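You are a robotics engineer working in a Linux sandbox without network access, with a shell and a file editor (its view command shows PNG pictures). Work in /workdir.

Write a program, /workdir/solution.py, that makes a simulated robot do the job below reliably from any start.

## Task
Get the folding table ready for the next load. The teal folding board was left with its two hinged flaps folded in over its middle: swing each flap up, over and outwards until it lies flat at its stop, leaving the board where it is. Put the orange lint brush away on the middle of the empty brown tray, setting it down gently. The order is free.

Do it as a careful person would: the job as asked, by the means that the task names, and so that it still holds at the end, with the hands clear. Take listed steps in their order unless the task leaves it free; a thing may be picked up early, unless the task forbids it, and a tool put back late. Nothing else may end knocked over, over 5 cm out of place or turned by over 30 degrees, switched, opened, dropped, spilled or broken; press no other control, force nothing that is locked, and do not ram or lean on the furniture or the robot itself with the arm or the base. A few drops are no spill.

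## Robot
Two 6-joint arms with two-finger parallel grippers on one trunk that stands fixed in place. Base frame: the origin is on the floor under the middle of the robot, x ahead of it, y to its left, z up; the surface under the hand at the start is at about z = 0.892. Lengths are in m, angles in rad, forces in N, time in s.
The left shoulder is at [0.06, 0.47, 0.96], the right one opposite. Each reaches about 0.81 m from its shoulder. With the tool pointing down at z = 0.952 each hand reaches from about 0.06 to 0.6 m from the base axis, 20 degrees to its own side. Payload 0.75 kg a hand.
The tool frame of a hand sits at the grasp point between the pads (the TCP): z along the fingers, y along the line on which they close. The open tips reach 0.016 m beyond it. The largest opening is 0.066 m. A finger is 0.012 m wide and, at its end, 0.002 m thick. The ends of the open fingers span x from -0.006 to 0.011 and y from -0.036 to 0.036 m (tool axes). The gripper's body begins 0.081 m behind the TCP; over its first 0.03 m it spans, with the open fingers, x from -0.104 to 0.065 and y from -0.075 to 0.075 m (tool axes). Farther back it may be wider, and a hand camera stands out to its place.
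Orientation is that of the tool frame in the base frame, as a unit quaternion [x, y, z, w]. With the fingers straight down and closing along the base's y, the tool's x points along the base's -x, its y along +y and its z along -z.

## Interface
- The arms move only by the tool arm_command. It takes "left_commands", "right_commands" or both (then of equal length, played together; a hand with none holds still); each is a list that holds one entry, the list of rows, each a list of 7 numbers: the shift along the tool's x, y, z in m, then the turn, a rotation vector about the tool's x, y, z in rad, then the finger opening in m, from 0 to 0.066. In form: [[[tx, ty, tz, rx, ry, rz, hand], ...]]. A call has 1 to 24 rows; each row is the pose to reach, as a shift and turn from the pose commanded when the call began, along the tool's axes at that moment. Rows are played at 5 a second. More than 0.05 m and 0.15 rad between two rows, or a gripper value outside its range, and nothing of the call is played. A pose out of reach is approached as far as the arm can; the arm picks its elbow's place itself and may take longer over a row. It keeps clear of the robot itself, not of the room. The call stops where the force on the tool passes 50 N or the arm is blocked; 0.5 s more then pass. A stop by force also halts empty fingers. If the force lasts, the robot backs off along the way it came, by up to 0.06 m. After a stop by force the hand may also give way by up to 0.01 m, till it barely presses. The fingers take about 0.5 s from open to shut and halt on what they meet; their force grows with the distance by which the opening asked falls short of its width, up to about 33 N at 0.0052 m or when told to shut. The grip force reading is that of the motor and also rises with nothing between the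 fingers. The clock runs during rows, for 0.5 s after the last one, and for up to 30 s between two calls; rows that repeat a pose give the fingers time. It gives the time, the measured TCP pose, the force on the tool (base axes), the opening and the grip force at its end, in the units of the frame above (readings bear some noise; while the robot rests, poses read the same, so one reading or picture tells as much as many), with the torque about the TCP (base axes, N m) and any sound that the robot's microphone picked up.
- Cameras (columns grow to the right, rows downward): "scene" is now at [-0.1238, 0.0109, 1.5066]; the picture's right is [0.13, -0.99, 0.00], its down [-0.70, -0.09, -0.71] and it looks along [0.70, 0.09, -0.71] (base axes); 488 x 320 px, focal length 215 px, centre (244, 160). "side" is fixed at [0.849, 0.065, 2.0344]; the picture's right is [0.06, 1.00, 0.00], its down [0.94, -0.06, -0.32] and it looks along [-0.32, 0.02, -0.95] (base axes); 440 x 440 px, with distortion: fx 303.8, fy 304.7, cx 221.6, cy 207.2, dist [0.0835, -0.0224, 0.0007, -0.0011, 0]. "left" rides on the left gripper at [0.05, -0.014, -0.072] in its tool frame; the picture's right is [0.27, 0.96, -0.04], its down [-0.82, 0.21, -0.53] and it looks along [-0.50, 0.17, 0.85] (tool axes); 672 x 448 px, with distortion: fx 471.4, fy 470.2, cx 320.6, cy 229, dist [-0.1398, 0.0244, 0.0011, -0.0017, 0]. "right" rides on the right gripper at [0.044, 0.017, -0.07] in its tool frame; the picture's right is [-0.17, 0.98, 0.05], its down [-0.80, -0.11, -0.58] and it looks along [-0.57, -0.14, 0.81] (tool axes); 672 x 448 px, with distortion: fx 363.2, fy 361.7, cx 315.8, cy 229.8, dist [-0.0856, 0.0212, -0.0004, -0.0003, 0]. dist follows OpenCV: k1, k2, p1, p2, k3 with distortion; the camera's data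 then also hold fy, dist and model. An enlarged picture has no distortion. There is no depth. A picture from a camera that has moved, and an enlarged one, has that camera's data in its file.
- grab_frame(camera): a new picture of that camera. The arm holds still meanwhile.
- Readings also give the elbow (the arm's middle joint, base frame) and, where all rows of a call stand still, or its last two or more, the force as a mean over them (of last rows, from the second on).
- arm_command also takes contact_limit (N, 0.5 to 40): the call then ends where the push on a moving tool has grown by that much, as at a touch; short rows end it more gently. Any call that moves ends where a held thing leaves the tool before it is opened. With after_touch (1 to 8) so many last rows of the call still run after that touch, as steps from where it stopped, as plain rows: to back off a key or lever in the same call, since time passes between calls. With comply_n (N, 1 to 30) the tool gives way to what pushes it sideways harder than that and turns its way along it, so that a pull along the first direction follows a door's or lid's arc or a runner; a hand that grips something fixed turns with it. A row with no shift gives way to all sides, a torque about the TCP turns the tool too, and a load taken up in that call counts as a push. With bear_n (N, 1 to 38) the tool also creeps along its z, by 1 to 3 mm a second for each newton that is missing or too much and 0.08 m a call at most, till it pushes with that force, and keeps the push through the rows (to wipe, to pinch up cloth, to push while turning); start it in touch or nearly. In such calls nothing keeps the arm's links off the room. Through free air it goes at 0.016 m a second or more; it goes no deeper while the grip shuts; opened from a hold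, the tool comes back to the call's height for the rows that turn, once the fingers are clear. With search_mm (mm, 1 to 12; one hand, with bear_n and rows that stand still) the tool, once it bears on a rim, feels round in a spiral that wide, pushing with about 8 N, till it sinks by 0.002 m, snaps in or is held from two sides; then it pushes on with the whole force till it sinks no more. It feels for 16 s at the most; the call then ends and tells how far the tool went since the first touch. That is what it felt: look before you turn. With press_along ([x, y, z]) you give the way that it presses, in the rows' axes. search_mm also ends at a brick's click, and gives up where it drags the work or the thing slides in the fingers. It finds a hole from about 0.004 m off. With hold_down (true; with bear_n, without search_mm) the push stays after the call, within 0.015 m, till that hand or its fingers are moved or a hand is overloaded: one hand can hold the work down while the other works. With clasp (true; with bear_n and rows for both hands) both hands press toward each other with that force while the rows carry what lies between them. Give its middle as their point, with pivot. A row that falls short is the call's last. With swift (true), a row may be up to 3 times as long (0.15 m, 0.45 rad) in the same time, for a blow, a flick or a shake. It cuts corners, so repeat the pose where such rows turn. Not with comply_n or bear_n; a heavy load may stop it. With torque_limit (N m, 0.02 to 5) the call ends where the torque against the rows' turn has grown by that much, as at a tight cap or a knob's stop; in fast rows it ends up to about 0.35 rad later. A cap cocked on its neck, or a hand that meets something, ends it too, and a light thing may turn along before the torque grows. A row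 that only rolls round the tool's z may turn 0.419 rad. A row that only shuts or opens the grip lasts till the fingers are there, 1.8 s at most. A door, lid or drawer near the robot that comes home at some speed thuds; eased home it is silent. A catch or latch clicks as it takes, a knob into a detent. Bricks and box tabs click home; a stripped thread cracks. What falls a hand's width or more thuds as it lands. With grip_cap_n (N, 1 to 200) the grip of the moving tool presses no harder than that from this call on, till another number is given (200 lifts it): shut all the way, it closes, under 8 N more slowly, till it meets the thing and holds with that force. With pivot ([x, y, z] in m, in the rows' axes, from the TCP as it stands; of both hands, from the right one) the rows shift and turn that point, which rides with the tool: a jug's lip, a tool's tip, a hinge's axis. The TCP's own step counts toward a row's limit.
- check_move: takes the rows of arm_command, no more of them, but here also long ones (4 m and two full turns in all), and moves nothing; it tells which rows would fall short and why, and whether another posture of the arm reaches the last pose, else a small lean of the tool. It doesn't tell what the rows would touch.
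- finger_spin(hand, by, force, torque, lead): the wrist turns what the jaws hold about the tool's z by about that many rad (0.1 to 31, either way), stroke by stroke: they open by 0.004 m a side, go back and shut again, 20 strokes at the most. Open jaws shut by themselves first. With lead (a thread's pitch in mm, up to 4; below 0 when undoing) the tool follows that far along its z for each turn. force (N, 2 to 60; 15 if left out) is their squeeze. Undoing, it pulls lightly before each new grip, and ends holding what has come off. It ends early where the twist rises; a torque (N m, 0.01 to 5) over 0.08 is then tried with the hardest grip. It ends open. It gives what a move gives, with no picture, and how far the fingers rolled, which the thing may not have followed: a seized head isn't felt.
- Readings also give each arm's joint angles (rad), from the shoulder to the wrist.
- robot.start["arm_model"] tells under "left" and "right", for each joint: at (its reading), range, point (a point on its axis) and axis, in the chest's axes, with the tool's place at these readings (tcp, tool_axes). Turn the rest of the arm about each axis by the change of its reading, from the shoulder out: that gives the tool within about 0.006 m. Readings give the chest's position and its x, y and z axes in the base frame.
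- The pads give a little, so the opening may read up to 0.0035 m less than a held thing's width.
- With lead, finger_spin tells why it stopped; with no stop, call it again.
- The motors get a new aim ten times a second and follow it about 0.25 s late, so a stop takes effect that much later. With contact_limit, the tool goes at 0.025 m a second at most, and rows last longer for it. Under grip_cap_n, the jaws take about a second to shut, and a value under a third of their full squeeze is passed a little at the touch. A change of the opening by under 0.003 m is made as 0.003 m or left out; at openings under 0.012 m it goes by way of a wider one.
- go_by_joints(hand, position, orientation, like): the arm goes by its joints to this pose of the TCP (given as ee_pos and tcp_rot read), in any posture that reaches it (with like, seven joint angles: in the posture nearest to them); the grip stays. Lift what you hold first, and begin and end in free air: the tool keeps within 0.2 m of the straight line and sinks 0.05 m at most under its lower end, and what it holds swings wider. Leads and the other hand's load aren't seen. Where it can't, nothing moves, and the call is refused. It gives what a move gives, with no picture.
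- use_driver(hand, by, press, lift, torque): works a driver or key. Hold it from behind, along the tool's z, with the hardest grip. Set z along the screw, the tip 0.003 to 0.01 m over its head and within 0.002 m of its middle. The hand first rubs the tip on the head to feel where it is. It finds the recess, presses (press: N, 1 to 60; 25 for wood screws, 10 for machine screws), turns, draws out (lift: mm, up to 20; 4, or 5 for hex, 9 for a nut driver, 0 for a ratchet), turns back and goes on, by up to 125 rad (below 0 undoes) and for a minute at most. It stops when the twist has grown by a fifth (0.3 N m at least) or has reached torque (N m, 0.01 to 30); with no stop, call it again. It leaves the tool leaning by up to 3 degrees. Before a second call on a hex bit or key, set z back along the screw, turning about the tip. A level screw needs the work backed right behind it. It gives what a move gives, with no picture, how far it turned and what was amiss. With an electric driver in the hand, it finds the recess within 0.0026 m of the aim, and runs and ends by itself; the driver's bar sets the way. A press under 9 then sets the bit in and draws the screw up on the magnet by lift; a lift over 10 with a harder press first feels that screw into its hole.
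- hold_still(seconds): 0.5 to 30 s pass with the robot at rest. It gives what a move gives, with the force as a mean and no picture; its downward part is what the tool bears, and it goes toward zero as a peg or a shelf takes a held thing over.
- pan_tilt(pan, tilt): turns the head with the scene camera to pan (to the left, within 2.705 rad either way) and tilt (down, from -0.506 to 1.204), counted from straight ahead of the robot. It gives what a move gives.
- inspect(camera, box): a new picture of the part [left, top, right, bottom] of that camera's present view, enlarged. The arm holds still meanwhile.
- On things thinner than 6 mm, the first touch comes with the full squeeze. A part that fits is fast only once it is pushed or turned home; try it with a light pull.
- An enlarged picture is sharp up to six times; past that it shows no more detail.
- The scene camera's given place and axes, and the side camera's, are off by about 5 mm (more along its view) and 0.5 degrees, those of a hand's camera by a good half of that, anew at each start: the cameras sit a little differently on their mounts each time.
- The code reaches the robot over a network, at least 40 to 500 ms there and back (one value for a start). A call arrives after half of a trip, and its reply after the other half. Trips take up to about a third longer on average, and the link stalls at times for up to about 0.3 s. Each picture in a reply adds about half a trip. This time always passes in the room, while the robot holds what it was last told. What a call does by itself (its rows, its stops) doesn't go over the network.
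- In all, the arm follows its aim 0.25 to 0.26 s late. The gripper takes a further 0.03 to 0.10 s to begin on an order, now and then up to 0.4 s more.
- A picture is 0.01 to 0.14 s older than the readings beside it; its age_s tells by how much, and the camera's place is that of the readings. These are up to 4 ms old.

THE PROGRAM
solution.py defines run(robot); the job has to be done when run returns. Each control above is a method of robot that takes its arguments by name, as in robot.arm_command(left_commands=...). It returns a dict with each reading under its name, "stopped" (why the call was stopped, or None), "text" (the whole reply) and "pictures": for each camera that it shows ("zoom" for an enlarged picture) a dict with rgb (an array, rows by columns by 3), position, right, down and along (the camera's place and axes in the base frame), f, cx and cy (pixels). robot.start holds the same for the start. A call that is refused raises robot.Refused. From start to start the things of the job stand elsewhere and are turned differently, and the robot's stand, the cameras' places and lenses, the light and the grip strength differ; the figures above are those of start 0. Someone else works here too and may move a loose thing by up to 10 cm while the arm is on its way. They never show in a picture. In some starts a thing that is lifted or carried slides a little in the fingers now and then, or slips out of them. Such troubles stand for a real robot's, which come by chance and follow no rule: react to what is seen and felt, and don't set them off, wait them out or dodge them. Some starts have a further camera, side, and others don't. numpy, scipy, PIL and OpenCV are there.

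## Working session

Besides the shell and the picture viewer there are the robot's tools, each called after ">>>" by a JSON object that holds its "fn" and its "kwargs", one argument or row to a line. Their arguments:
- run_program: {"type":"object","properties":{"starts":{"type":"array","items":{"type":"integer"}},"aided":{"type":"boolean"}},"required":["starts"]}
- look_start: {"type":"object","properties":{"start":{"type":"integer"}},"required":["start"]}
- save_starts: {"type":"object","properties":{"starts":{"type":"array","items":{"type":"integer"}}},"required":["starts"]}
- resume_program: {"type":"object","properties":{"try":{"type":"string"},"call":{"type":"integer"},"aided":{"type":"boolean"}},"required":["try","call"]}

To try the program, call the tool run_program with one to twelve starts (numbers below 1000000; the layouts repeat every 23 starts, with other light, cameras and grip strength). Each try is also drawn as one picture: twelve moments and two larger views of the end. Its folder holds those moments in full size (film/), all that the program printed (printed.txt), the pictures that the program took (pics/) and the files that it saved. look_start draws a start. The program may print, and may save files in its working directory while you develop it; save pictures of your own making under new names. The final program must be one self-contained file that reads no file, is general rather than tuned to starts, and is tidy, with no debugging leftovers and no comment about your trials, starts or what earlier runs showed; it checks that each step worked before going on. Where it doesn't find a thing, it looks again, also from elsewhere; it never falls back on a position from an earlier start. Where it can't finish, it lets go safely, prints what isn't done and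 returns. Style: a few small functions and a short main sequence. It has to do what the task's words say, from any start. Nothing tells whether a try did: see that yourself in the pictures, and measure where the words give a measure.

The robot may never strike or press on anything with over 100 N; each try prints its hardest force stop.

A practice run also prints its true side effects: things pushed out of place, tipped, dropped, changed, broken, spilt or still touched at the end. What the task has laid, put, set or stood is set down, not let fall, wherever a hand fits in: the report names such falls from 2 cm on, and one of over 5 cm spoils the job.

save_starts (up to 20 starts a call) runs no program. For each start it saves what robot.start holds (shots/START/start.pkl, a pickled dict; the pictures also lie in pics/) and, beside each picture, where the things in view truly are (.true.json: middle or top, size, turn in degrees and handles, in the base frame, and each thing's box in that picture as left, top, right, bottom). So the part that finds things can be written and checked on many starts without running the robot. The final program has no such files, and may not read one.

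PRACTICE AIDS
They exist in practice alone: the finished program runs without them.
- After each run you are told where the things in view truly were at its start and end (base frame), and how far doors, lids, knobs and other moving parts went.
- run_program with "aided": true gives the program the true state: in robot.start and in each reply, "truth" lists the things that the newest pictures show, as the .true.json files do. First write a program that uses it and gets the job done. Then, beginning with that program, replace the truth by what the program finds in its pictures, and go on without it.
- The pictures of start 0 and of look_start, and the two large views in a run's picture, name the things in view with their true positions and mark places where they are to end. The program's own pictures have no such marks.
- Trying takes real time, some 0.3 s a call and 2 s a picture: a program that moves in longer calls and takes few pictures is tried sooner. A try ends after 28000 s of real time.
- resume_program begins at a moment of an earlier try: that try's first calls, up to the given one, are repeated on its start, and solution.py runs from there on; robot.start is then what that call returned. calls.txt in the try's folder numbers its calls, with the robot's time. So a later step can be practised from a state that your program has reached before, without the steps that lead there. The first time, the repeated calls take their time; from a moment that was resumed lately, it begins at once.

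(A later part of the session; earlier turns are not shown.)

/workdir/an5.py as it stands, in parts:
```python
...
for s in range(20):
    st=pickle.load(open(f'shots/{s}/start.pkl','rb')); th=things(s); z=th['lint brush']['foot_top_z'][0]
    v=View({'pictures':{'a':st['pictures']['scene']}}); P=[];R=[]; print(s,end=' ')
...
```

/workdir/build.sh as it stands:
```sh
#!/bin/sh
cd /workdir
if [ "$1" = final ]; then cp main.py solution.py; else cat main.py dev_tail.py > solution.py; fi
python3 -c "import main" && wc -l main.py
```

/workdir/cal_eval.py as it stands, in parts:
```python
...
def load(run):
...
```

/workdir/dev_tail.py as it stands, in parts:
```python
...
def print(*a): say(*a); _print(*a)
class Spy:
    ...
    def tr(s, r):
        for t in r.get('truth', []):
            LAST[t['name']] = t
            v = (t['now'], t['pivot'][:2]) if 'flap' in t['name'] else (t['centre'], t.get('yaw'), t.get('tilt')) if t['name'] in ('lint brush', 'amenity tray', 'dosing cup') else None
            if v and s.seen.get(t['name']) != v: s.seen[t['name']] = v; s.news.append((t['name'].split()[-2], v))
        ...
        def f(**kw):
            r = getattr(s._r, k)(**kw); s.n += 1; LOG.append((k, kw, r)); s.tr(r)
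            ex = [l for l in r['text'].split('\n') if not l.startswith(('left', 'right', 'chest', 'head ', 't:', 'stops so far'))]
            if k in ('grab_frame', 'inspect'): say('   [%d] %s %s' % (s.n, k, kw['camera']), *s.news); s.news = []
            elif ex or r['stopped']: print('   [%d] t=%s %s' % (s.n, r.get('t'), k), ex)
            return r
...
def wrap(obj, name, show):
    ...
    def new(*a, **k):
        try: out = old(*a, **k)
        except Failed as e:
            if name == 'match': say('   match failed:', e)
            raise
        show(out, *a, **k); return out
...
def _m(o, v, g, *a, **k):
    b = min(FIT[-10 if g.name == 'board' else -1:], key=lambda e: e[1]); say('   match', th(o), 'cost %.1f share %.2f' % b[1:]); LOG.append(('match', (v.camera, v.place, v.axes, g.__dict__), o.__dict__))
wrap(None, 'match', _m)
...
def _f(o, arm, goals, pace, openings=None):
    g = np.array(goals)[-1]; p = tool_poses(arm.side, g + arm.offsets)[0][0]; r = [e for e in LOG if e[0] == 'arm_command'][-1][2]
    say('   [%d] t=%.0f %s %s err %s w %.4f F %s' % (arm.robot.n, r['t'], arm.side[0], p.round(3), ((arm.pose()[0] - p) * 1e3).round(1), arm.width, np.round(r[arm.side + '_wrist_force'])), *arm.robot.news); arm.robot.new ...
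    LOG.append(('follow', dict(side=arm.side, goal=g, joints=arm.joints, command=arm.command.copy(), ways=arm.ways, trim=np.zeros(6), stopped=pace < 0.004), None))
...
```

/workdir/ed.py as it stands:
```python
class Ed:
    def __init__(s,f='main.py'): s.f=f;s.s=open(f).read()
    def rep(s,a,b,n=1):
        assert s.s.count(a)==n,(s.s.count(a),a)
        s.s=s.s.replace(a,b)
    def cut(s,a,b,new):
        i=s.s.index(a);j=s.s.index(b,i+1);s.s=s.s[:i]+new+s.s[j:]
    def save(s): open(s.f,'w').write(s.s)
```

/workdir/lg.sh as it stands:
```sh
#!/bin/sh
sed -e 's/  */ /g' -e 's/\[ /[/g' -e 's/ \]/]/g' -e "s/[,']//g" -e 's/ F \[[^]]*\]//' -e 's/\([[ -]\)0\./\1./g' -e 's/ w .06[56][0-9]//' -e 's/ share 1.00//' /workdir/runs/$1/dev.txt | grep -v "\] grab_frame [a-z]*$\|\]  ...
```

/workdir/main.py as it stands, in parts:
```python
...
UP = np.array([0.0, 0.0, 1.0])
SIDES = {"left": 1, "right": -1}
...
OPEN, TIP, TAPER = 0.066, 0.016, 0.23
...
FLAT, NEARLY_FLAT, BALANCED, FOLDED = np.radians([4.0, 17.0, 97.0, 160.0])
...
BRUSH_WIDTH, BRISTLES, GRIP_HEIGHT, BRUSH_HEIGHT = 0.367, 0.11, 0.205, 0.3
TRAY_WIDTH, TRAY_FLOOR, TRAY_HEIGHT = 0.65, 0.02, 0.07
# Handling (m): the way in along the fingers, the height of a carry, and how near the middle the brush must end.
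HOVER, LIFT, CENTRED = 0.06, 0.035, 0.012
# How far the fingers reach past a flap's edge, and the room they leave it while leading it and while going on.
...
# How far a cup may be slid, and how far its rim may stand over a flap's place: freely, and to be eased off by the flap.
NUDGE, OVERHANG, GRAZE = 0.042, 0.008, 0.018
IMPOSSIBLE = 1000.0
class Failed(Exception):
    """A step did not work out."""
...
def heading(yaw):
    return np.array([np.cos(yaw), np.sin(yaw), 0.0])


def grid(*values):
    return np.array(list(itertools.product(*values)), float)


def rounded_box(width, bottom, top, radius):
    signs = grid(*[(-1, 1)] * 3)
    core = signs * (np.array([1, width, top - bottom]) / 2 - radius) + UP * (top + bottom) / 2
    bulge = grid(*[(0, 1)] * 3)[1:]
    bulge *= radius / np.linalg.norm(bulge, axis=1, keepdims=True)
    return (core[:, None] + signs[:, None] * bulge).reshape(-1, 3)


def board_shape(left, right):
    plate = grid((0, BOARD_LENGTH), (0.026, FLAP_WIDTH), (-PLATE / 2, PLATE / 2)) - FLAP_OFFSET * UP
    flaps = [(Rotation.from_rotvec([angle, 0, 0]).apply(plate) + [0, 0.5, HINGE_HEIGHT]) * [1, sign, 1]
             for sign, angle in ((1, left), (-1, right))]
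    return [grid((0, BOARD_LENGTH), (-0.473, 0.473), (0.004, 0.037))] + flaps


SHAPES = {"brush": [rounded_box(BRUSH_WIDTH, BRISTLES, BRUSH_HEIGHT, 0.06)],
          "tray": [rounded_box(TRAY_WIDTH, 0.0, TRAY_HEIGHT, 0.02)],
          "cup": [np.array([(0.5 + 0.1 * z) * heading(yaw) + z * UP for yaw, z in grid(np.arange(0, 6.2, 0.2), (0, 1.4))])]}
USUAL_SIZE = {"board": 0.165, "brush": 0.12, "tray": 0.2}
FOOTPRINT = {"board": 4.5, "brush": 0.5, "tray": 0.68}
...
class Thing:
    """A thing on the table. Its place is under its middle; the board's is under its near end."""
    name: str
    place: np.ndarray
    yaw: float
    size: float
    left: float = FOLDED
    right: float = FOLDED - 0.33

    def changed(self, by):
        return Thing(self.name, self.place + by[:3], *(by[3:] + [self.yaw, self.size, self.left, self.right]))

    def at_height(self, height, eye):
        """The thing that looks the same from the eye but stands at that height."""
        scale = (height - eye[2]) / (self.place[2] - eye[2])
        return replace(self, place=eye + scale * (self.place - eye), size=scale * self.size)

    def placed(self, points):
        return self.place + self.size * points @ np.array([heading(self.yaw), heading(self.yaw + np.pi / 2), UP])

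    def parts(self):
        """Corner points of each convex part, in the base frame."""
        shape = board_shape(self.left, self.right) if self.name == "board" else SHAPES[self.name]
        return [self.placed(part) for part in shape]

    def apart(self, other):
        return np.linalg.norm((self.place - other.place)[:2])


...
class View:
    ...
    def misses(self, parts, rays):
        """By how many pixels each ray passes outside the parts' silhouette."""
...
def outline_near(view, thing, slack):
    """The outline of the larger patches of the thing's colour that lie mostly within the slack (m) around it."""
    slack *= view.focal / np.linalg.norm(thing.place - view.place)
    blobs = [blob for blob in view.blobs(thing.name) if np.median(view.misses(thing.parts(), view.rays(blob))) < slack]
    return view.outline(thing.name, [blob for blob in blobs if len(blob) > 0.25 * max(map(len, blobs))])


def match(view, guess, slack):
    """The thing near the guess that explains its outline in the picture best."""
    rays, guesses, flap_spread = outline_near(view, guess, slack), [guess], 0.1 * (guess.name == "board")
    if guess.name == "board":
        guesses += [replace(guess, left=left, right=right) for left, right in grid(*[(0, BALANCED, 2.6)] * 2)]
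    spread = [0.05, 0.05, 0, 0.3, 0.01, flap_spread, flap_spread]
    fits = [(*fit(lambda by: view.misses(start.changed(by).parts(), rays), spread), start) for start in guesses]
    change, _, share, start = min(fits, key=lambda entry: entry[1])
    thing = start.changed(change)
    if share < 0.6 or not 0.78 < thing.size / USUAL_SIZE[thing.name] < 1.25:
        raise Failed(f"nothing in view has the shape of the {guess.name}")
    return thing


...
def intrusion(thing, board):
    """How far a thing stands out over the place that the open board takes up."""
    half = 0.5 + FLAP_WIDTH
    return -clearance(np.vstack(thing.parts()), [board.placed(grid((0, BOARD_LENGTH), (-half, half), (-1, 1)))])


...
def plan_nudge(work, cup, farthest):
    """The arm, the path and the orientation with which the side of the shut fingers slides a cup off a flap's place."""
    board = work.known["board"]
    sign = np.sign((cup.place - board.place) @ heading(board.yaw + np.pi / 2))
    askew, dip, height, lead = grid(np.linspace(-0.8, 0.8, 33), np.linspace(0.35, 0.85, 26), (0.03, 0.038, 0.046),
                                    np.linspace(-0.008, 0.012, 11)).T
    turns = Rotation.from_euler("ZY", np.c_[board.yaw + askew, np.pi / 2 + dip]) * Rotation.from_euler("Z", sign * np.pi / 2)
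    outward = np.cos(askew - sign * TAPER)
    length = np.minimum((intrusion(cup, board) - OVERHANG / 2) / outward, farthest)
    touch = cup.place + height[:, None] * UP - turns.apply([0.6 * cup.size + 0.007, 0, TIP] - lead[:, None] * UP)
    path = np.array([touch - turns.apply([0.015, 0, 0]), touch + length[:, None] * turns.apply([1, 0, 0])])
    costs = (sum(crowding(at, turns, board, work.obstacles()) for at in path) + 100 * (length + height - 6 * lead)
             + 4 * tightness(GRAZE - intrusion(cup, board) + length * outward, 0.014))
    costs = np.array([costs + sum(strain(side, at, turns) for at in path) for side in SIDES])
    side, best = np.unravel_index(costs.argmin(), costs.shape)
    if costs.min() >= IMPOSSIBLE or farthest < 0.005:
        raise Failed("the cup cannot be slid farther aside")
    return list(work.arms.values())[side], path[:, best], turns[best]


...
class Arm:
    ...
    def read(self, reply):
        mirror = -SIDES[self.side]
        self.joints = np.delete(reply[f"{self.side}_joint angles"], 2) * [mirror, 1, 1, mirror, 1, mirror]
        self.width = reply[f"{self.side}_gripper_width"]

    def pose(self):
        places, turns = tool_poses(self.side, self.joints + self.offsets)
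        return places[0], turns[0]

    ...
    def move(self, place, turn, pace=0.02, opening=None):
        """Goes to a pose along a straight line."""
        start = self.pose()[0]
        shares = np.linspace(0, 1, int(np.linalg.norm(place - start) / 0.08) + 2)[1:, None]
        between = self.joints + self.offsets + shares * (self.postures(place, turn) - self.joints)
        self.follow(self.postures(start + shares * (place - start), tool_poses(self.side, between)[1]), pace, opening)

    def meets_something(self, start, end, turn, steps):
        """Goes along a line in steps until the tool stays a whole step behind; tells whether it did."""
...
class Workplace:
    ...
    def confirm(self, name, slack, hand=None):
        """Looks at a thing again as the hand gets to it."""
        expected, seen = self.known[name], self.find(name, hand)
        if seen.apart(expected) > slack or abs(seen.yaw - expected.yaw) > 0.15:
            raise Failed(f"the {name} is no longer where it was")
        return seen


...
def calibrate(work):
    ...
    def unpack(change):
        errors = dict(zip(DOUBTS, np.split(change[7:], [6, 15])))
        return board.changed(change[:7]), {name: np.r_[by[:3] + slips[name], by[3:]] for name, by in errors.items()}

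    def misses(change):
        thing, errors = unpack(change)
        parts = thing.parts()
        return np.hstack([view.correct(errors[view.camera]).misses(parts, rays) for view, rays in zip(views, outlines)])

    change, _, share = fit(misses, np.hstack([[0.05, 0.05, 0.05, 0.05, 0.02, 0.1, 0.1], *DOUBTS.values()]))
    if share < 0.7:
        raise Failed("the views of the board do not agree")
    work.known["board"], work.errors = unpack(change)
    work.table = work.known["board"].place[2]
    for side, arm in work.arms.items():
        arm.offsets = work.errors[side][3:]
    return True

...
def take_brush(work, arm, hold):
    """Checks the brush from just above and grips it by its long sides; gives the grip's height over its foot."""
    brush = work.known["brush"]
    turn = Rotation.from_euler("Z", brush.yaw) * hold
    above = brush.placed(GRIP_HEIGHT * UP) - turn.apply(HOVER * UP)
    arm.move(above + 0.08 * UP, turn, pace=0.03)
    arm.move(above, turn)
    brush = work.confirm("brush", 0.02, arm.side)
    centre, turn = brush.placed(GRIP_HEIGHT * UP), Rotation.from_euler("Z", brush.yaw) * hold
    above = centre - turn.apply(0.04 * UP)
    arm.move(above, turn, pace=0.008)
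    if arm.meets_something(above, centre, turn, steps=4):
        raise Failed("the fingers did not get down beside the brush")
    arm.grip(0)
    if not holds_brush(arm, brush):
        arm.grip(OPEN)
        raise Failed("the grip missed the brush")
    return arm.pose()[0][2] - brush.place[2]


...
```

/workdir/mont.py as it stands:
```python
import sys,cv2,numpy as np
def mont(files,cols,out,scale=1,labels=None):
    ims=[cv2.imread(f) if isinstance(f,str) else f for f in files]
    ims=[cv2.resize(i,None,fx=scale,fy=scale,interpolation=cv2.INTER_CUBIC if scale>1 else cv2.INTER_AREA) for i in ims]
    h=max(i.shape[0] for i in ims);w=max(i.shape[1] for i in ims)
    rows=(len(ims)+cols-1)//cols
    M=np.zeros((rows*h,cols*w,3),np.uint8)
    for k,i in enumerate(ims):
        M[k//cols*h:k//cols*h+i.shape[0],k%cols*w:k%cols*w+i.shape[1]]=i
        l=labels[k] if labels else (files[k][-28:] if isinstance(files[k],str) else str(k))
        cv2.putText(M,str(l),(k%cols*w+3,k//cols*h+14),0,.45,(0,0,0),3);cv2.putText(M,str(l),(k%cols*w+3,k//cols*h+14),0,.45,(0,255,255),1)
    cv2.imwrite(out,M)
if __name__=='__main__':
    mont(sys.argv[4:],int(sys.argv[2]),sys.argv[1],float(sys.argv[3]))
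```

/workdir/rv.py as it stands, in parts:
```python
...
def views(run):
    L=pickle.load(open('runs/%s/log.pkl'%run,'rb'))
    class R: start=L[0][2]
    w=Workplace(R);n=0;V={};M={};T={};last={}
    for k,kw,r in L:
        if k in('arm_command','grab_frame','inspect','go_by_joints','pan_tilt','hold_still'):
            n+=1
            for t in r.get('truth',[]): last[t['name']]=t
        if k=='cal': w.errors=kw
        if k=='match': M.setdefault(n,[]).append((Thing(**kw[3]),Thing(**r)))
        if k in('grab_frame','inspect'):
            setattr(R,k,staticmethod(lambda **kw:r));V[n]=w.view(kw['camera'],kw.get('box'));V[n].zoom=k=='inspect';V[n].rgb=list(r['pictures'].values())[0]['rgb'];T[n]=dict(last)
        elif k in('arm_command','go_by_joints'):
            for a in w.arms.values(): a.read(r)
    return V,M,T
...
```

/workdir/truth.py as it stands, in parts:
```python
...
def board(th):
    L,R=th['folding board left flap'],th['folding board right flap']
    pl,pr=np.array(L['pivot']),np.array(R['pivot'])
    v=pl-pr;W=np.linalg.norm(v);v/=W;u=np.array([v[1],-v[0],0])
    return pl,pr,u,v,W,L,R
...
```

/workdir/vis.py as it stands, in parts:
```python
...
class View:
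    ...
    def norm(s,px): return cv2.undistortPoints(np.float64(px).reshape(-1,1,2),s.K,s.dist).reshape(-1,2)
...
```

View /workdir/v/p.png

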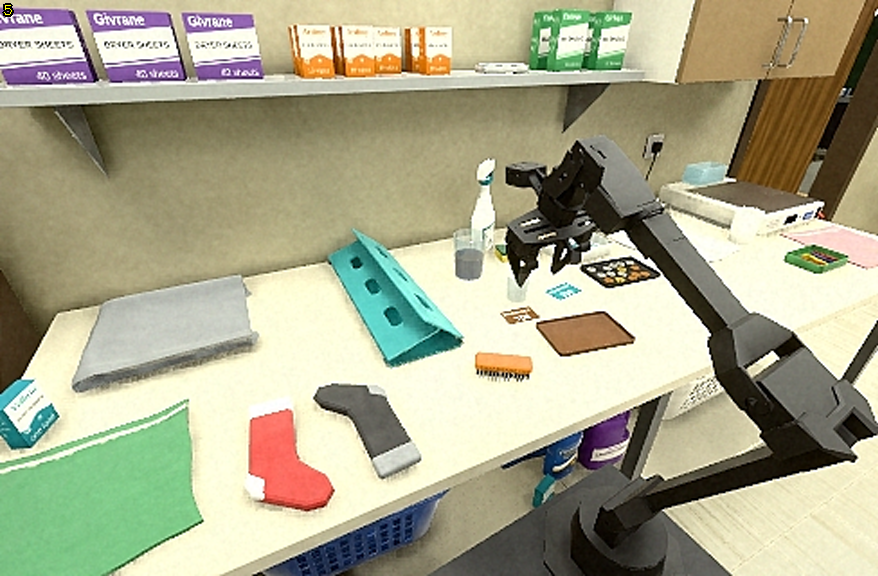

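```bash
cd /workdir && N=$(grep -m6 "grab_frame \(left\|right\)" runs/012_start9/dev.txt | grep -o "^ *\[[0-9]*" | tr -d ' [' | paste -sd,); python3 rv.py 0.6 5 012_start0:33m 012_start9:65m,$N && echo done
```

```text
done
```

View /workdir/v/p.png

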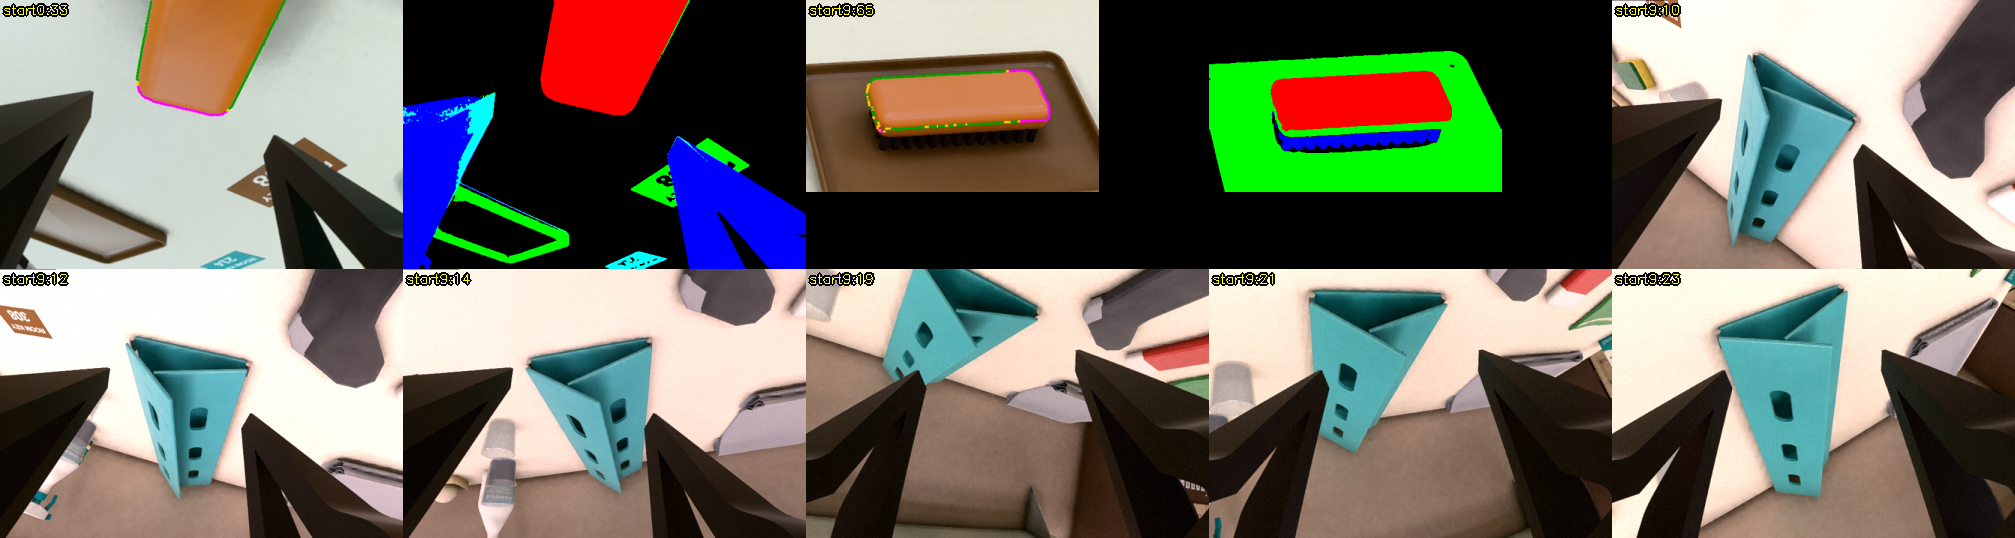

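```bash
cd /workdir && ls runs/012_start0 | head -20; for s in 0 10 12 18; do echo "== $s"; ./lg.sh 012_start$s | grep -B2 -A2 "thud" | sed 's/(\(lint\|amenity\|dosing\) ([^)]*))//g' | cut -c1-150; ./lg.sh 012_start$s | grep -o "(right ([^)]*))" | sed -n '1p;$p' | paste - -; ./lg.sh 012_start$s | grep -o "(left ([^)]*))" | sed -n '1p;$p' | paste - -; ./lg.sh 012_start$s | grep "match board" | tail -1; done
```

```text
calls.txt
dev.txt
film
film.png
log.pkl
pics
printed.txt
solution.py
== 0
 [111] t=239 l [.579 .355 .947] err [-. .8 -.4] w .0497
 [112] t=241 l [.607 .374 .94] err [-.5 -.9 -.2] w .0497
 [113] t=243.8 arm_command [heard: thud]
 [113] t=244 l [.6 .389 .968] err [-.7 -2.3 -4.3] w .0310 (right (-.0 [.84 .295])) (left (146.3 [.836 .461]))
 [114] t=247 l [.597 .431 .993] err [-.5 -.8 -2.7] w .0252 (right (-.0 [.843 .295])) (left (116.0 [.839 .461]))
(right (140.8 [.84 .295]))	(right (-.0 [.843 .296]))
(left (160.0 [.836 .461]))	(left (-.0 [.841 .461]))
 match board [.5961 .3749 .8899] yaw .6 size .1681 flaps -.9 -.6 cost 18.9 share .92
== 10
 [84] t=173 l [.587 .002 .848] err [-3.3 -2.9 -3.] w .0504 (right (18.7 [.823 .066])) 
 [85] t=177 l [.586 -.019 .839] err [-4.8 -4.4 -.1] w .0535 (right (10.0 [.824 .066])) (left (160.0 [.823 .231])) 
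 [86] t=180.3 arm_command [heard: thud]
 [86] t=180 l [.56 -.008 .839] err [.6 -1.2 1.4] w .0532 (right (-.0 [.824 .066]))
 [87] t=184 l [.5 .033 1.003] err [-1.7 -3.5 -.1]
--
 [103] t=233 l [.593 .289 .838] err [.8 .3 2.5] w .0599 (right (-.0 [.825 .066])) (left (15.3 [.824 .231]))
 [104] t=235 l [.593 .303 .84] err [.4 2.3 2.] w .0599 (right (-.0 [.826 .065])) (left (12.8 [.826 .23]))
 [105] t=239.0 arm_command [heard: thud]
 [105] t=239 l [.568 .298 .84] err [1.3 .3 1.8] w .0594 (left (-.0 [.826 .23]))
 [106] t=242 l [.495 .313 .971] err [-.7 -1.6 -1.1]
(right (140.8 [.823 .066]))	(right (-.0 [.826 .065]))
(left (160.0 [.822 .231]))	(left (-.0 [.826 .23]))
 match board [.5691 .1435 .8079] yaw -.3 size .1660 flaps -.7 .1 cost 1.8
== 12
 [80] t=171 l [.558 .036 .867] err [-3.1 -1.9 -2.3] w .0434 (right (22.7 [.768 .124])) (left (160.0 [.756 .272]))
 [81] t=174 l [.563 .017 .851] err [-2.7 -2.4 -1.8] w .0499 (right (7.7 [.769 .123])) (left (160.0 [.757 .272]))
 [82] t=177.6 arm_command [heard: thud]
 [82] t=178 l [.537 .019 .851] err [.9 -.2 -1.4] w .0496 (right (-.0 [.769 .123]))
 [83] t=180 l [.476 .053 1.007] err [-1.8 .6 -2.7]
--
 [99] t=233 l [.538 .335 .856] err [-.1 -.4 -1.4] w .0480 (left (13.6 [.759 .273]))
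 [100] t=235 l [.536 .347 .851] err [-.8 .8 -1.5] w .0481 (right (-.0 [.771 .124])) (left (7.8 [.759 .273]))
 [101] t=238.5 arm_command [heard: thud]
 [101] t=238 l [.51 .339 .851] err [1.3 .7 -.2] w .0505 (left (-.0 [.759 .273]))
 [102] t=241 l [.433 .353 .958] err [-.1 -.8 -1.5]
(right (140.8 [.768 .124]))	(right (-.0 [.771 .124]))
(left (160.0 [.756 .273]))	(left (-.0 [.759 .273]))
 match board [.531 .1811 .8209] yaw 4.6 size .1495 flaps -1.2 .4 cost 2.3
== 18
 [83] t=182 l [.574 -.006 .84] err [-3. -3.4 -.6] w .0484 (right (20.6 [.809 .032]))
 [84] t=185 l [.573 -.026 .832] err [-5. -4.5 1.1] w .0516 (right (10.7 [.81 .031])) (left (160.0 [.818 .194]))
 [85] t=189.0 arm_command [heard: thud]
 [85] t=189 l [.547 -.015 .832] err [.6 -.8 2.2] w .0512 (right (-.0 [.809 .032])) (left (160.0 [.818 .195]))
 [86] t=193 l [.489 .027 .996] err [-.9 -1.9 -1.8]
--
 [102] t=244 l [.591 .277 .831] err [.4 1.2 .6] w .0580 (right (-.0 [.812 .032])) (left (14.9 [.821 .194]))
 [103] t=247 l [.593 .292 .833] err [. 3. 1.5] w .0608 (right (-.0 [.813 .031])) (left (12.2 [.823 .193]))
 [104] t=250.6 arm_command [heard: thud]
 [104] t=251 l [.568 .287 .833] err [2.3 1.1 2.] w .0604 (left (-.0 [.823 .193]))
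 [105] t=253 l [.497 .303 .967] err [.2 -1.2 -2.7] w .0636
(right (140.8 [.808 .032]))	(right (-.0 [.813 .031]))
(left (160.0 [.817 .195]))	(left (-.0 [.823 .193]))
 match board [.5637 .1347 .8011] yaw -2.8 size .1639 flaps -.2 -.9 cost 2.1
```

```bash
cd /workdir && python3 - <<'E'
from ed import Ed
e=Ed()
e.rep("NUDGE, OVERHANG, GRAZE = 0.042, 0.008, 0.018","NUDGE, OVERHANG, GRAZE = 0.039, 0.009, 0.019")
e.cut('SHAPES = {"brush"','USUAL_SIZE','''SHAPES = {"board": board_shape,
          "brush": lambda brush: [rounded_box(BRUSH_WIDTH, BRISTLES + brush.shade, BRUSH_HEIGHT, 0.06)],
          "tray": lambda _: [rounded_box(TRAY_WIDTH, 0.0, TRAY_HEIGHT, 0.02)],
          "cup": lambda _: [np.array([(0.5 + 0.1 * z) * heading(yaw) + z * UP
                                      for yaw, z in grid(np.arange(0, 6.2, 0.2), (0, 1.4))])]}
''')
e.rep("def board_shape(left, right):","def board_shape(board):")
e.rep("((1, left), (-1, right))","((1, board.left), (-1, board.right))")
e.cut('    """A thing on the table.','    def at_height','''    """A thing on the table. Its place is under its middle; the board's is under its near end."""
    name: str
    place: np.ndarray
    yaw: float
    size: float
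    left: float = FOLDED  # the board's flaps
    right: float = FOLDED - 0.33
    shade: float = 0.0  # how far up from its bristles the brush is too dark to look orange

    def changed(self, by):
        form = by[3:] + [self.yaw, self.size, self.left, self.right, self.shade]
        return Thing(self.name, self.place + by[:3], *form)

''')
e.cut('''        shape = board_shape(self.left''','''
    def apart''','''        return [self.placed(part) for part in SHAPES[self.name](self)]
''')
e.cut("    rays, guesses, flap_spread","    fits = [",'''    rays, spread = outline_near(view, guess, slack), [0.05, 0.05, 0, 0.3, 0.01]
    if guess.name == "board":
        guesses = [guess] + [replace(guess, left=left, right=right) for left, right in grid(*[(0, BALANCED, 2.6)] * 2)]
        spread += [0.1, 0.1, 0]
    else:
        guesses = [replace(guess, place=guess.placed(shift)) for shift in grid((0, -0.3, 0.3), [0], [0])]
        spread += [0, 0, 0.03]
''')
e.rep("np.split(change[7:], [6, 15])","np.split(change[8:], [6, 15])")
e.rep("board.changed(change[:7])","board.changed(change[:8])")
e.rep("[0.05, 0.05, 0.05, 0.05, 0.02, 0.1, 0.1]","[0.05, 0.05, 0.05, 0.05, 0.02, 0.1, 0.1, 0]")
e.rep("(intrusion(cup, board) - OVERHANG / 2)","(intrusion(cup, board) - OVERHANG + 0.003)")
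e.rep("turns.apply([0.6 * cup.size + 0.007, 0, TIP] - lead[:, None] * UP)","turns.apply([0.6 * cup.size + 0.01, 0, TIP] + np.outer(lead, [TAPER, 0, -1]))")
e.rep("farthest < 0.005","farthest < 0.003")
e.rep("HOVER, LIFT, CENTRED = 0.06, 0.035, 0.012","HOVER, LIFT, CENTRED = 0.06, 0.035, 0.014")
e.cut('''    above = brush.placed(GRIP_HEIGHT * UP) - turn.apply(HOVER''','''        raise Failed("the fingers did not''','''    arm.move(brush.placed(GRIP_HEIGHT * UP) - turn.apply(HOVER * UP) + 0.08 * UP, turn, pace=0.03)
    for gap, pace, slack in ((HOVER, 0.02, 0.02), (0.042, 0.008, 0.005)):
        arm.move(brush.placed(GRIP_HEIGHT * UP) - turn.apply(gap * UP), turn, pace)
        brush = work.confirm("brush", slack, arm.side)
        turn = Rotation.from_euler("Z", brush.yaw) * hold
    if arm.meets_something(arm.pose()[0], brush.placed(GRIP_HEIGHT * UP), turn, steps=4):
''')
e.save()
d=Ed('dev_tail.py');d.rep("-10 if g.name == 'board' else -1:","-10 if g.name == 'board' else -3:");d.save()
E
./build.sh; cat > t_match.py <<'E'
from rv import *
np.set_printoptions(precision=1,suppress=True,linewidth=200,floatmode='fixed')
for run in sys.argv[2:]:
    V,M,T=views(run);k=0;off=None
    for n in M:
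        g,old=M[n][-1]
        if g.name=='tray' and off is None and V[n].zoom: off=old.place[:2]-T[n]['amenity tray']['centre'][:2]
        if g.name!=sys.argv[1] or (V[n].camera=='scene' and not V[n].zoom): continue
        k+=1
        if k>6: break
        v=V[n];tr=T[n]['lint brush'];z=tr['foot_top_z'][0]-T[n]['amenity tray']['foot_top_z'][0]
        if k==1: table=g.place[2]
        g=replace(g,place=np.r_[g.place[:2],table+z]);old=old.at_height(table+z,v.place)
        try: t=match(v,g,0.05)
        except Failed as e: print(n,e);continue
        sh=np.mean(abs(v.misses(t.parts(),outline_near(v,t,.05)))<3)
        print(run,n,v.camera,'old',(old.place[:2]-tr['centre'][:2]-off)*1e3,'new',(t.place[:2]-tr['centre'][:2]-off)*1e3,'dsize %.1f shade %.3f share %.2f'%((t.size-tr['size'][0])*1e3,t.shade,sh))
E
python3 t_match.py brush 012_start{0,9,10,12,18}
```

```text
862 main.py
012_start0 29 scene old [1.0 0.9] new [0.6 0.5] dsize 0.3 shade 0.026 share 1.00
012_start0 33 left old [ -3.9 -56.3] new [1.1 0.9] dsize 0.5 shade 0.000 share 1.00
012_start0 46 scene old [2.0 1.5] new [1.5 1.0] dsize 0.1 shade 0.025 share 1.00
012_start0 50 left old [-0.1  5.0] new [-0.1  5.0] dsize -0.8 shade 0.000 share 1.00
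012_start0 73 scene old [ 0.6 -0.3] new [ 0.4 -0.3] dsize -1.4 shade 0.004 share 1.00
012_start0 127 scene old [ 0.6 -0.3] new [ 0.4 -0.2] dsize -1.3 shade 0.006 share 1.00
012_start9 29 scene old [-2.4  0.1] new [-3.0  0.2] dsize -3.7 shade 0.013 share 1.00
012_start9 33 right old [-5.5  1.6] new [-6.1  1.8] dsize -3.3 shade 0.025 share 1.00
012_start9 39 scene old [-1.8  1.4] new [-2.7  1.7] dsize -3.5 shade 0.016 share 1.00
012_start9 43 right old [-5.1  1.5] new [-5.1  1.5] dsize -3.2 shade 0.000 share 1.00
012_start9 65 scene old [6.9 6.6] new [-1.4  2.3] dsize -0.9 shade 0.091 share 0.98
012_start9 68 right old [-3.4  1.7] new [-3.4  1.7] dsize -3.1 shade 0.000 share 1.00
012_start10 30 scene old [3.1 1.0] new [3.1 1.0] dsize -1.8 shade -0.000 share 1.00
012_start10 34 right old [1.9 1.0] new [1.9 1.0] dsize -1.6 shade 0.000 share 1.00
012_start10 55 scene old [0.9 0.3] new [0.8 0.3] dsize -1.5 shade 0.002 share 1.00
012_start10 113 scene old [0.9 0.3] new [0.8 0.3] dsize -1.5 shade 0.002 share 1.00
012_start12 28 scene old [-1.5  0.9] new [-2.0  0.9] dsize -1.9 shade 0.011 share 1.00
012_start12 32 right old [-3.9  0.9] new [-3.9  1.0] dsize -2.9 shade -0.010 share 1.00
012_start12 52 scene old [-1.2  0.6] new [-1.6  0.9] dsize 0.0 shade 0.025 share 1.00
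012_start12 109 scene old [-1.2  0.7] new [-1.5  1.0] dsize -0.0 shade 0.025 share 1.00
012_start18 29 scene old [-2.4  2.3] new [-2.7  2.2] dsize -2.2 shade 0.009 share 1.00
012_start18 33 right old [-0.4  0.4] new [-0.4  0.4] dsize 0.1 shade 0.000 share 1.00
012_start18 56 scene old [-0.3 -4.5] new [-2.1  0.6] dsize 0.2 shade 0.049 share 1.00
012_start18 112 scene old [-0.3 -4.4] new [-2.1  0.6] dsize 0.1 shade 0.049 share 0.99
```

```bash
cd /workdir && cat > sm.py <<'E'
import pickle,sys,glob,re,numpy as np,truth
from main import *
np.set_printoptions(precision=0,suppress=True,linewidth=200)
for d in sorted(sum([glob.glob('runs/%s*'%a) for a in sys.argv[1:]],[]),key=lambda d:(d[:8],int(d.split('start')[1]))):
    L=pickle.load(open(d+'/log.pkl','rb'));first={};last={};F=0
    for k,kw,r in L:
        if isinstance(r,dict):
            for t in r.get('truth',[]):
                key=t['name']
                if key in('sock pair','room key card','laundry token'):
                    c=[k for k in first if k.startswith(key) and np.linalg.norm(np.subtract(last[k]['centre'],t['centre']))<0.04];key=c[0] if c else key+str(len(first))
                first.setdefault(key,t);last[key]=t
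            if k=='arm_command': F=max(F,*[np.linalg.norm(r[s+'_wrist_force']) for s in SIDES])
    txt=open(d+'/dev.txt').read();o=d[5:]+' F%.0f cal %s'%(F,re.findall(r'CAL.*?share (\S+)',txt))
    if first:
        (a,b,u,*_),(A,B,U,*_)=truth.board(first),truth.board(last)
        o+=' board %s %.1fdeg brush %s'%(((A+B-a-b)/2*1e3)[:2],np.degrees(np.cross(u,U)[2]),(np.subtract(last['lint brush']['centre'],last['amenity tray']['centre'])*1e3)[:2])
        for k in first:
            if 'flap' in k or 'brush' in k or 'token' in k: continue
            m=np.linalg.norm(np.subtract(last[k]['centre'],first[k]['centre']))*1e3;y=(last[k].get('yaw',0)-first[k].get('yaw',0)+180)%360-180
            if m>2.5 or abs(y)>2: o+=' %s:%.0fmm/%.0f'%(k.split()[-1] if 'sock' not in k else 'sock',m,y)
    sh=[(m,float(s)) for m,s in re.findall(r'match (\w+) .*share (\S+)',txt) if float(s)<0.8]
    print(o,'|',' '.join(f[0]+':'+p for f,p in re.findall(r'PLAN swing (\w+) (\S+)',txt)),'|',' '.join(g+s[0] for g,s in re.findall(r'PLAN grasp (\w).*?\] \S+ (\w+)',txt)),'| fails',txt.count('match failed'),sh[:4] or '')
E
python3 sm.py 012
```

```text
012_start0 F38 cal ['0.99'] board [4. 1.] -0.7deg brush [-1. -2.] tray:3mm/0 sock:12mm/0 cup:23mm/7 board:4mm/0 beaker:4mm/-1 coin:38mm/-80 | r:l+1/0/se:2.7 l:l-1/0/ee:4.6 | tl tl | fails 1 [('brush', 0.68), ('board', 0.74)]
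012_start9 F38 cal ['0.91'] board [9. 1.] -0.3deg brush [5. 1.] sock:14mm/0 board:9mm/0 cup:45mm/6 coin:55mm/118 | r:l+1/93/ss:0.4 r:r+1/0/ee:2.1 l:l-1/0/eE:4.9 | tr tr tr tr tr tr tr tr tr tr tr tr tr tr | fails 2 [('brush', 0.76), ('brush', 0.77), ('brush', 0.76), ('brush', 0.76)]
012_start10 F40 cal ['0.99'] board [ 4. -1.] -0.3deg brush [6. 1.] sock:25mm/0 cup:46mm/10 board:4mm/0 coin:31mm/-85 | r:l+1/0/sE:7.0 l:l+1/0/eE:6.7 | tr | fails 1 
012_start12 F36 cal ['1.00'] board [3. 0.] 0.0deg brush [6. 0.] tray:4mm/0 sock:10mm/0 board:3mm/0 cup:15mm/3 coin:29mm/-86 | r:l+1/0/se:5.1 l:l+1/0/ee:5.1 | tr | fails 1 
012_start18 F34 cal ['0.99'] board [ 5. -2.] -0.4deg brush [ 3. -1.] sock:24mm/0 cup:22mm/7 board:6mm/0 coin:30mm/-85 | r:l+1/0/sE:6.9 l:l+1/0/eE:7.1 | tr | fails 1 
```

>>> {"fn": "run_program", "kwargs": {
  "starts": [3,4,5,6,14,17,19],
  "aided": true
}}

```text
start 3: the program ran to its end; ended at 213 s after 107 calls; force stops 0; side effects: none; picture: runs/013_start3/film.png
truly, at the start (base frame, m): folding board right flap middle [0.804, -0.463, 0.985], turned to 140.8 degrees (shut 0.0, open 160.0); folding board left flap middle [0.809, -0.391, 0.967], turned to 160.0 degrees (shut 0.0, open 160.0); lint brush middle [0.406, -0.514, 0.941], turned -128.0 degrees; amenity tray middle [0.416, -0.763, 0.93], turned -104.0 degrees; sock pair middle [0.411, -0.217, 0.933]; face cloth middle [0.49, 0.205, 0.926], its own corners [[0.643, 0.065, 0.926], [0.632, 0.342, 0.926], [0.35, 0.337, 0.929], [0.361, 0.06, 0.926]], 100% lying open; sock pair middle [0.428, -0.061, 0.933]
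truly, at the end (base frame, m): folding board right flap middle [0.799, -0.582, 0.927], turned to -0.0 degrees (shut 0.0, open 160.0); folding board left flap middle [0.819, -0.264, 0.927], turned to -0.0 degrees (shut 0.0, open 160.0); lint brush middle [0.419, -0.767, 0.945], turned -104.0 degrees; amenity tray middle [0.416, -0.763, 0.93], turned -104.0 degrees; sock pair middle [0.401, -0.217, 0.933]
truly, parts that move: folding board right flap turns from 0 (shut) to 160 (open) degrees: 140.8 at the start, -0 to 140.8 on the way, -0 at the end; folding board left flap turns from 0 (shut) to 160 (open) degrees: 160 at the start, -0 to 160 on the way, -0 at the end
Trouble: the brush is no longer where it was.
   [99] t=204.2 arm_command ['heard: thud']

start 4: the program ran to its end; ended at 235 s after 116 calls; force stops 0; side effects: none; picture: runs/013_start4/film.png
truly, at the start (base frame, m): folding board right flap middle [0.792, -0.038, 0.867], turned to 140.8 degrees (shut 0.0, open 160.0); folding board left flap middle [0.798, 0.024, 0.851], turned to 160.0 degrees (shut 0.0, open 160.0); lint brush middle [0.5, -0.053, 0.831], turned -88.0 degrees; amenity tray middle [0.366, -0.297, 0.82], turned 42.0 degrees; sock pair middle [0.452, 0.186, 0.821]; room key card middle [0.594, -0.206, 0.813], turned -80.0 degrees; sock pair middle [0.47, 0.322, 0.821]; room key card middle [0.616, -0.361, 0.813], turned -67.0 degrees
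truly, at the end (base frame, m): folding board right flap middle [0.785, -0.14, 0.816], turned to -0.0 degrees (shut 0.0, open 160.0); folding board left flap middle [0.814, 0.136, 0.816], turned to -0.0 degrees (shut 0.0, open 160.0); lint brush middle [0.369, -0.298, 0.834], turned 42.0 degrees; amenity tray middle [0.366, -0.296, 0.82], turned 42.0 degrees
truly, parts that move: folding board right flap turns from 0 (shut) to 160 (open) degrees: 140.8 at the start, -0 to 140.8 on the way, -0 at the end; folding board left flap turns from 0 (shut) to 160 (open) degrees: 160 at the start, -0 to 160 on the way, -0 at the end
   [108] t=227.4 arm_command ['heard: thud']

start 5: the program ran to its end; ended at 228 s after 98 calls; force stops 0; side effects: none; picture: runs/013_start5/film.png
truly, at the start (base frame, m): folding board right flap middle [0.846, 0.353, 0.971], turned to 140.8 degrees (shut 0.0, open 160.0); folding board left flap middle [0.838, 0.426, 0.952], turned to 160.0 degrees (shut 0.0, open 160.0); lint brush middle [0.345, 0.308, 0.928], turned 165.0 degrees; amenity tray middle [0.518, 0.067, 0.916], turned -71.0 degrees; sock pair middle [0.414, 0.523, 0.918]; sock pair middle [0.401, 0.679, 0.918]
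truly, at the end (base frame, m): folding board right flap middle [0.861, 0.234, 0.912], turned to -0.0 degrees (shut 0.0, open 160.0); folding board left flap middle [0.827, 0.558, 0.912], turned to -0.0 degrees (shut 0.0, open 160.0); lint brush middle [0.507, 0.067, 0.932], turned 121.0 degrees; amenity tray middle [0.507, 0.065, 0.916], turned -67.0 degrees; sock pair middle [0.391, 0.51, 0.918]; sock pair middle [0.401, 0.679, 0.918]
truly, parts that move: folding board right flap turns from 0 (shut) to 160 (open) degrees: 140.8 at the start, -0 to 140.8 on the way, -0 at the end; folding board left flap turns from 0 (shut) to 160 (open) degrees: 160 at the start, -0 to 160 on the way, -0 at the end
   [72] t=158.4 arm_command ['heard: thud']

start 6: the program ran to its end; ended at 218 s after 99 calls; force stops 0; side effects: none; picture: runs/013_start6/film.png
truly, at the start (base frame, m): folding board right flap middle [0.835, -0.374, 0.97], turned to 140.8 degrees (shut 0.0, open 160.0); folding board left flap middle [0.838, -0.303, 0.952], turned to 160.0 degrees (shut 0.0, open 160.0); lint brush middle [0.49, -0.473, 0.928], turned -168.0 degrees; amenity tray middle [0.355, -0.79, 0.916], turned 134.0 degrees; face cloth middle [0.501, 0.279, 0.911], its own corners [[0.658, 0.145, 0.911], [0.638, 0.42, 0.911], [0.358, 0.405, 0.913], [0.378, 0.13, 0.911]], 100% lying open; sock pair middle [0.437, -0.143, 0.918]
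truly, at the end (base frame, m): folding board right flap middle [0.835, -0.488, 0.912], turned to -0.0 degrees (shut 0.0, open 160.0); folding board left flap middle [0.85, -0.172, 0.912], turned to -0.0 degrees (shut 0.0, open 160.0); lint brush middle [0.357, -0.794, 0.933], turned 134.0 degrees; amenity tray middle [0.356, -0.79, 0.916], turned 134.0 degrees; face cloth middle [0.501, 0.279, 0.911], its own corners [[0.658, 0.145, 0.911], [0.638, 0.42, 0.911], [0.358, 0.405, 0.913], [0.378, 0.13, 0.911]], 100% lying open
truly, parts that move: folding board right flap turns from 0 (shut) to 160 (open) degrees: 140.8 at the start, -0 to 140.8 on the way, -0 at the end; folding board left flap turns from 0 (shut) to 160 (open) degrees: 160 at the start, -0 to 160 on the way, -0 at the end
   [73] t=150.4 arm_command ['heard: thud']
   [91] t=208.4 arm_command ['heard: thud']

start 14: the program ran to its end; ended at 281 s after 115 calls; force stops 0; side effects: none; picture: runs/013_start14/film.png
truly, at the start (base frame, m): folding board right flap middle [0.799, 0.021, 0.861], turned to 140.8 degrees (shut 0.0, open 160.0); folding board left flap middle [0.799, 0.084, 0.844], turned to 160.0 degrees (shut 0.0, open 160.0); lint brush middle [0.395, 0.011, 0.824], turned -158.0 degrees; amenity tray middle [0.401, -0.274, 0.813], turned -162.0 degrees; sock pair middle [0.439, 0.214, 0.815]; sock pair middle [0.444, 0.352, 0.815]; room key card middle [0.585, -0.167, 0.807], turned -125.0 degrees; dosing cup middle [0.704, -0.169, 0.838], turned 39.0 degrees; room key card middle [0.59, -0.376, 0.807], turned -108.0 degrees
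truly, at the end (base frame, m): folding board right flap middle [0.809, -0.08, 0.81], turned to -0.0 degrees (shut 0.0, open 160.0); folding board left flap middle [0.808, 0.199, 0.81], turned to -0.0 degrees (shut 0.0, open 160.0); lint brush middle [0.404, -0.274, 0.828], turned -163.0 degrees; amenity tray middle [0.401, -0.274, 0.813], turned -162.0 degrees
truly, parts that move: folding board right flap turns from 0 (shut) to 160 (open) degrees: 140.8 at the start, -0 to 140.8 on the way, -0 at the end; folding board left flap turns from 0 (shut) to 160 (open) degrees: 160 at the start, -0 to 160 on the way, -0 at the end
   [107] t=270.4 arm_command ['heard: thud']

start 17: the program ran to its end; ended at 321 s after 161 calls; force stops 0; side effects: folder was pushed out of place; picture: runs/013_start17/film.png
truly, at the start (base frame, m): folding board right flap middle [0.814, -0.004, 0.881], turned to 140.8 degrees (shut 0.0, open 160.0); folding board left flap middle [0.821, 0.056, 0.866], turned to 160.0 degrees (shut 0.0, open 160.0); lint brush middle [0.516, 0.093, 0.847], turned -3.0 degrees; amenity tray middle [0.386, -0.266, 0.836], turned 62.0 degrees; sock pair middle [0.468, 0.228, 0.838]; sock pair middle [0.488, 0.368, 0.838]; room key card middle [0.546, -0.235, 0.83], turned -105.0 degrees
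truly, at the end (base frame, m): folding board right flap middle [0.78, 0.004, 0.832], turned to -0.0 degrees (shut 0.0, open 160.0); folding board left flap middle [0.897, 0.171, 0.897], turned to 103.4 degrees (shut 0.0, open 160.0); lint brush middle [0.385, -0.262, 0.852], turned 62.0 degrees; amenity tray middle [0.386, -0.266, 0.836], turned 62.0 degrees
truly, parts that move: folding board right flap turns from 0 (shut) to 160 (open) degrees: 140.8 at the start, -0 to 140.8 on the way, -0 at the end; folding board left flap turns from 0 (shut) to 160 (open) degrees: 160 at the start, 103.4 to 160 on the way, 103.4 at the end
   [115] t=212.8 arm_command ['heard: thud']
Trouble: something holds the left flap back.
   [149] t=311.9 arm_command ['stopped in row 4 (left hand): the held thing left the tool; the commanded pose is now the measured one']
Trouble: the left arm fell short (stopped in row 4 (left hand): the held thing left the tool; the commanded pose is now the measured one).
Trouble: the cup is in a flap's way.
Trouble: the cup is in a flap's way.
Trouble: the cup is in a flap's way.
Not done: the flaps of the folding board do not both lie flat.

start 19: the program ran to its end; ended at 276 s after 139 calls; force stops 0; side effects: none; picture: runs/013_start19/film.png
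truly, at the start (base frame, m): folding board right flap middle [0.837, 0.045, 0.881], turned to 140.8 degrees (shut 0.0, open 160.0); folding board left flap middle [0.844, 0.106, 0.866], turned to 160.0 degrees (shut 0.0, open 160.0); lint brush middle [0.471, 0.151, 0.846], turned 157.0 degrees; amenity tray middle [0.389, -0.246, 0.835], turned -151.0 degrees; sock pair middle [0.489, 0.274, 0.837]
truly, at the end (base frame, m): folding board right flap middle [0.836, -0.052, 0.832], turned to -0.0 degrees (shut 0.0, open 160.0); folding board left flap middle [0.866, 0.216, 0.832], turned to -0.0 degrees (shut 0.0, open 160.0); lint brush middle [0.392, -0.248, 0.85], turned -152.0 degrees; amenity tray middle [0.39, -0.246, 0.835], turned -151.0 degrees
truly, parts that move: folding board right flap turns from 0 (shut) to 160 (open) degrees: 140.8 at the start, -0 to 140.8 on the way, -0 at the end; folding board left flap turns from 0 (shut) to 160 (open) degrees: 160 at the start, -0 to 160 on the way, -0 at the end
   [131] t=267.9 arm_command ['heard: thud']
```

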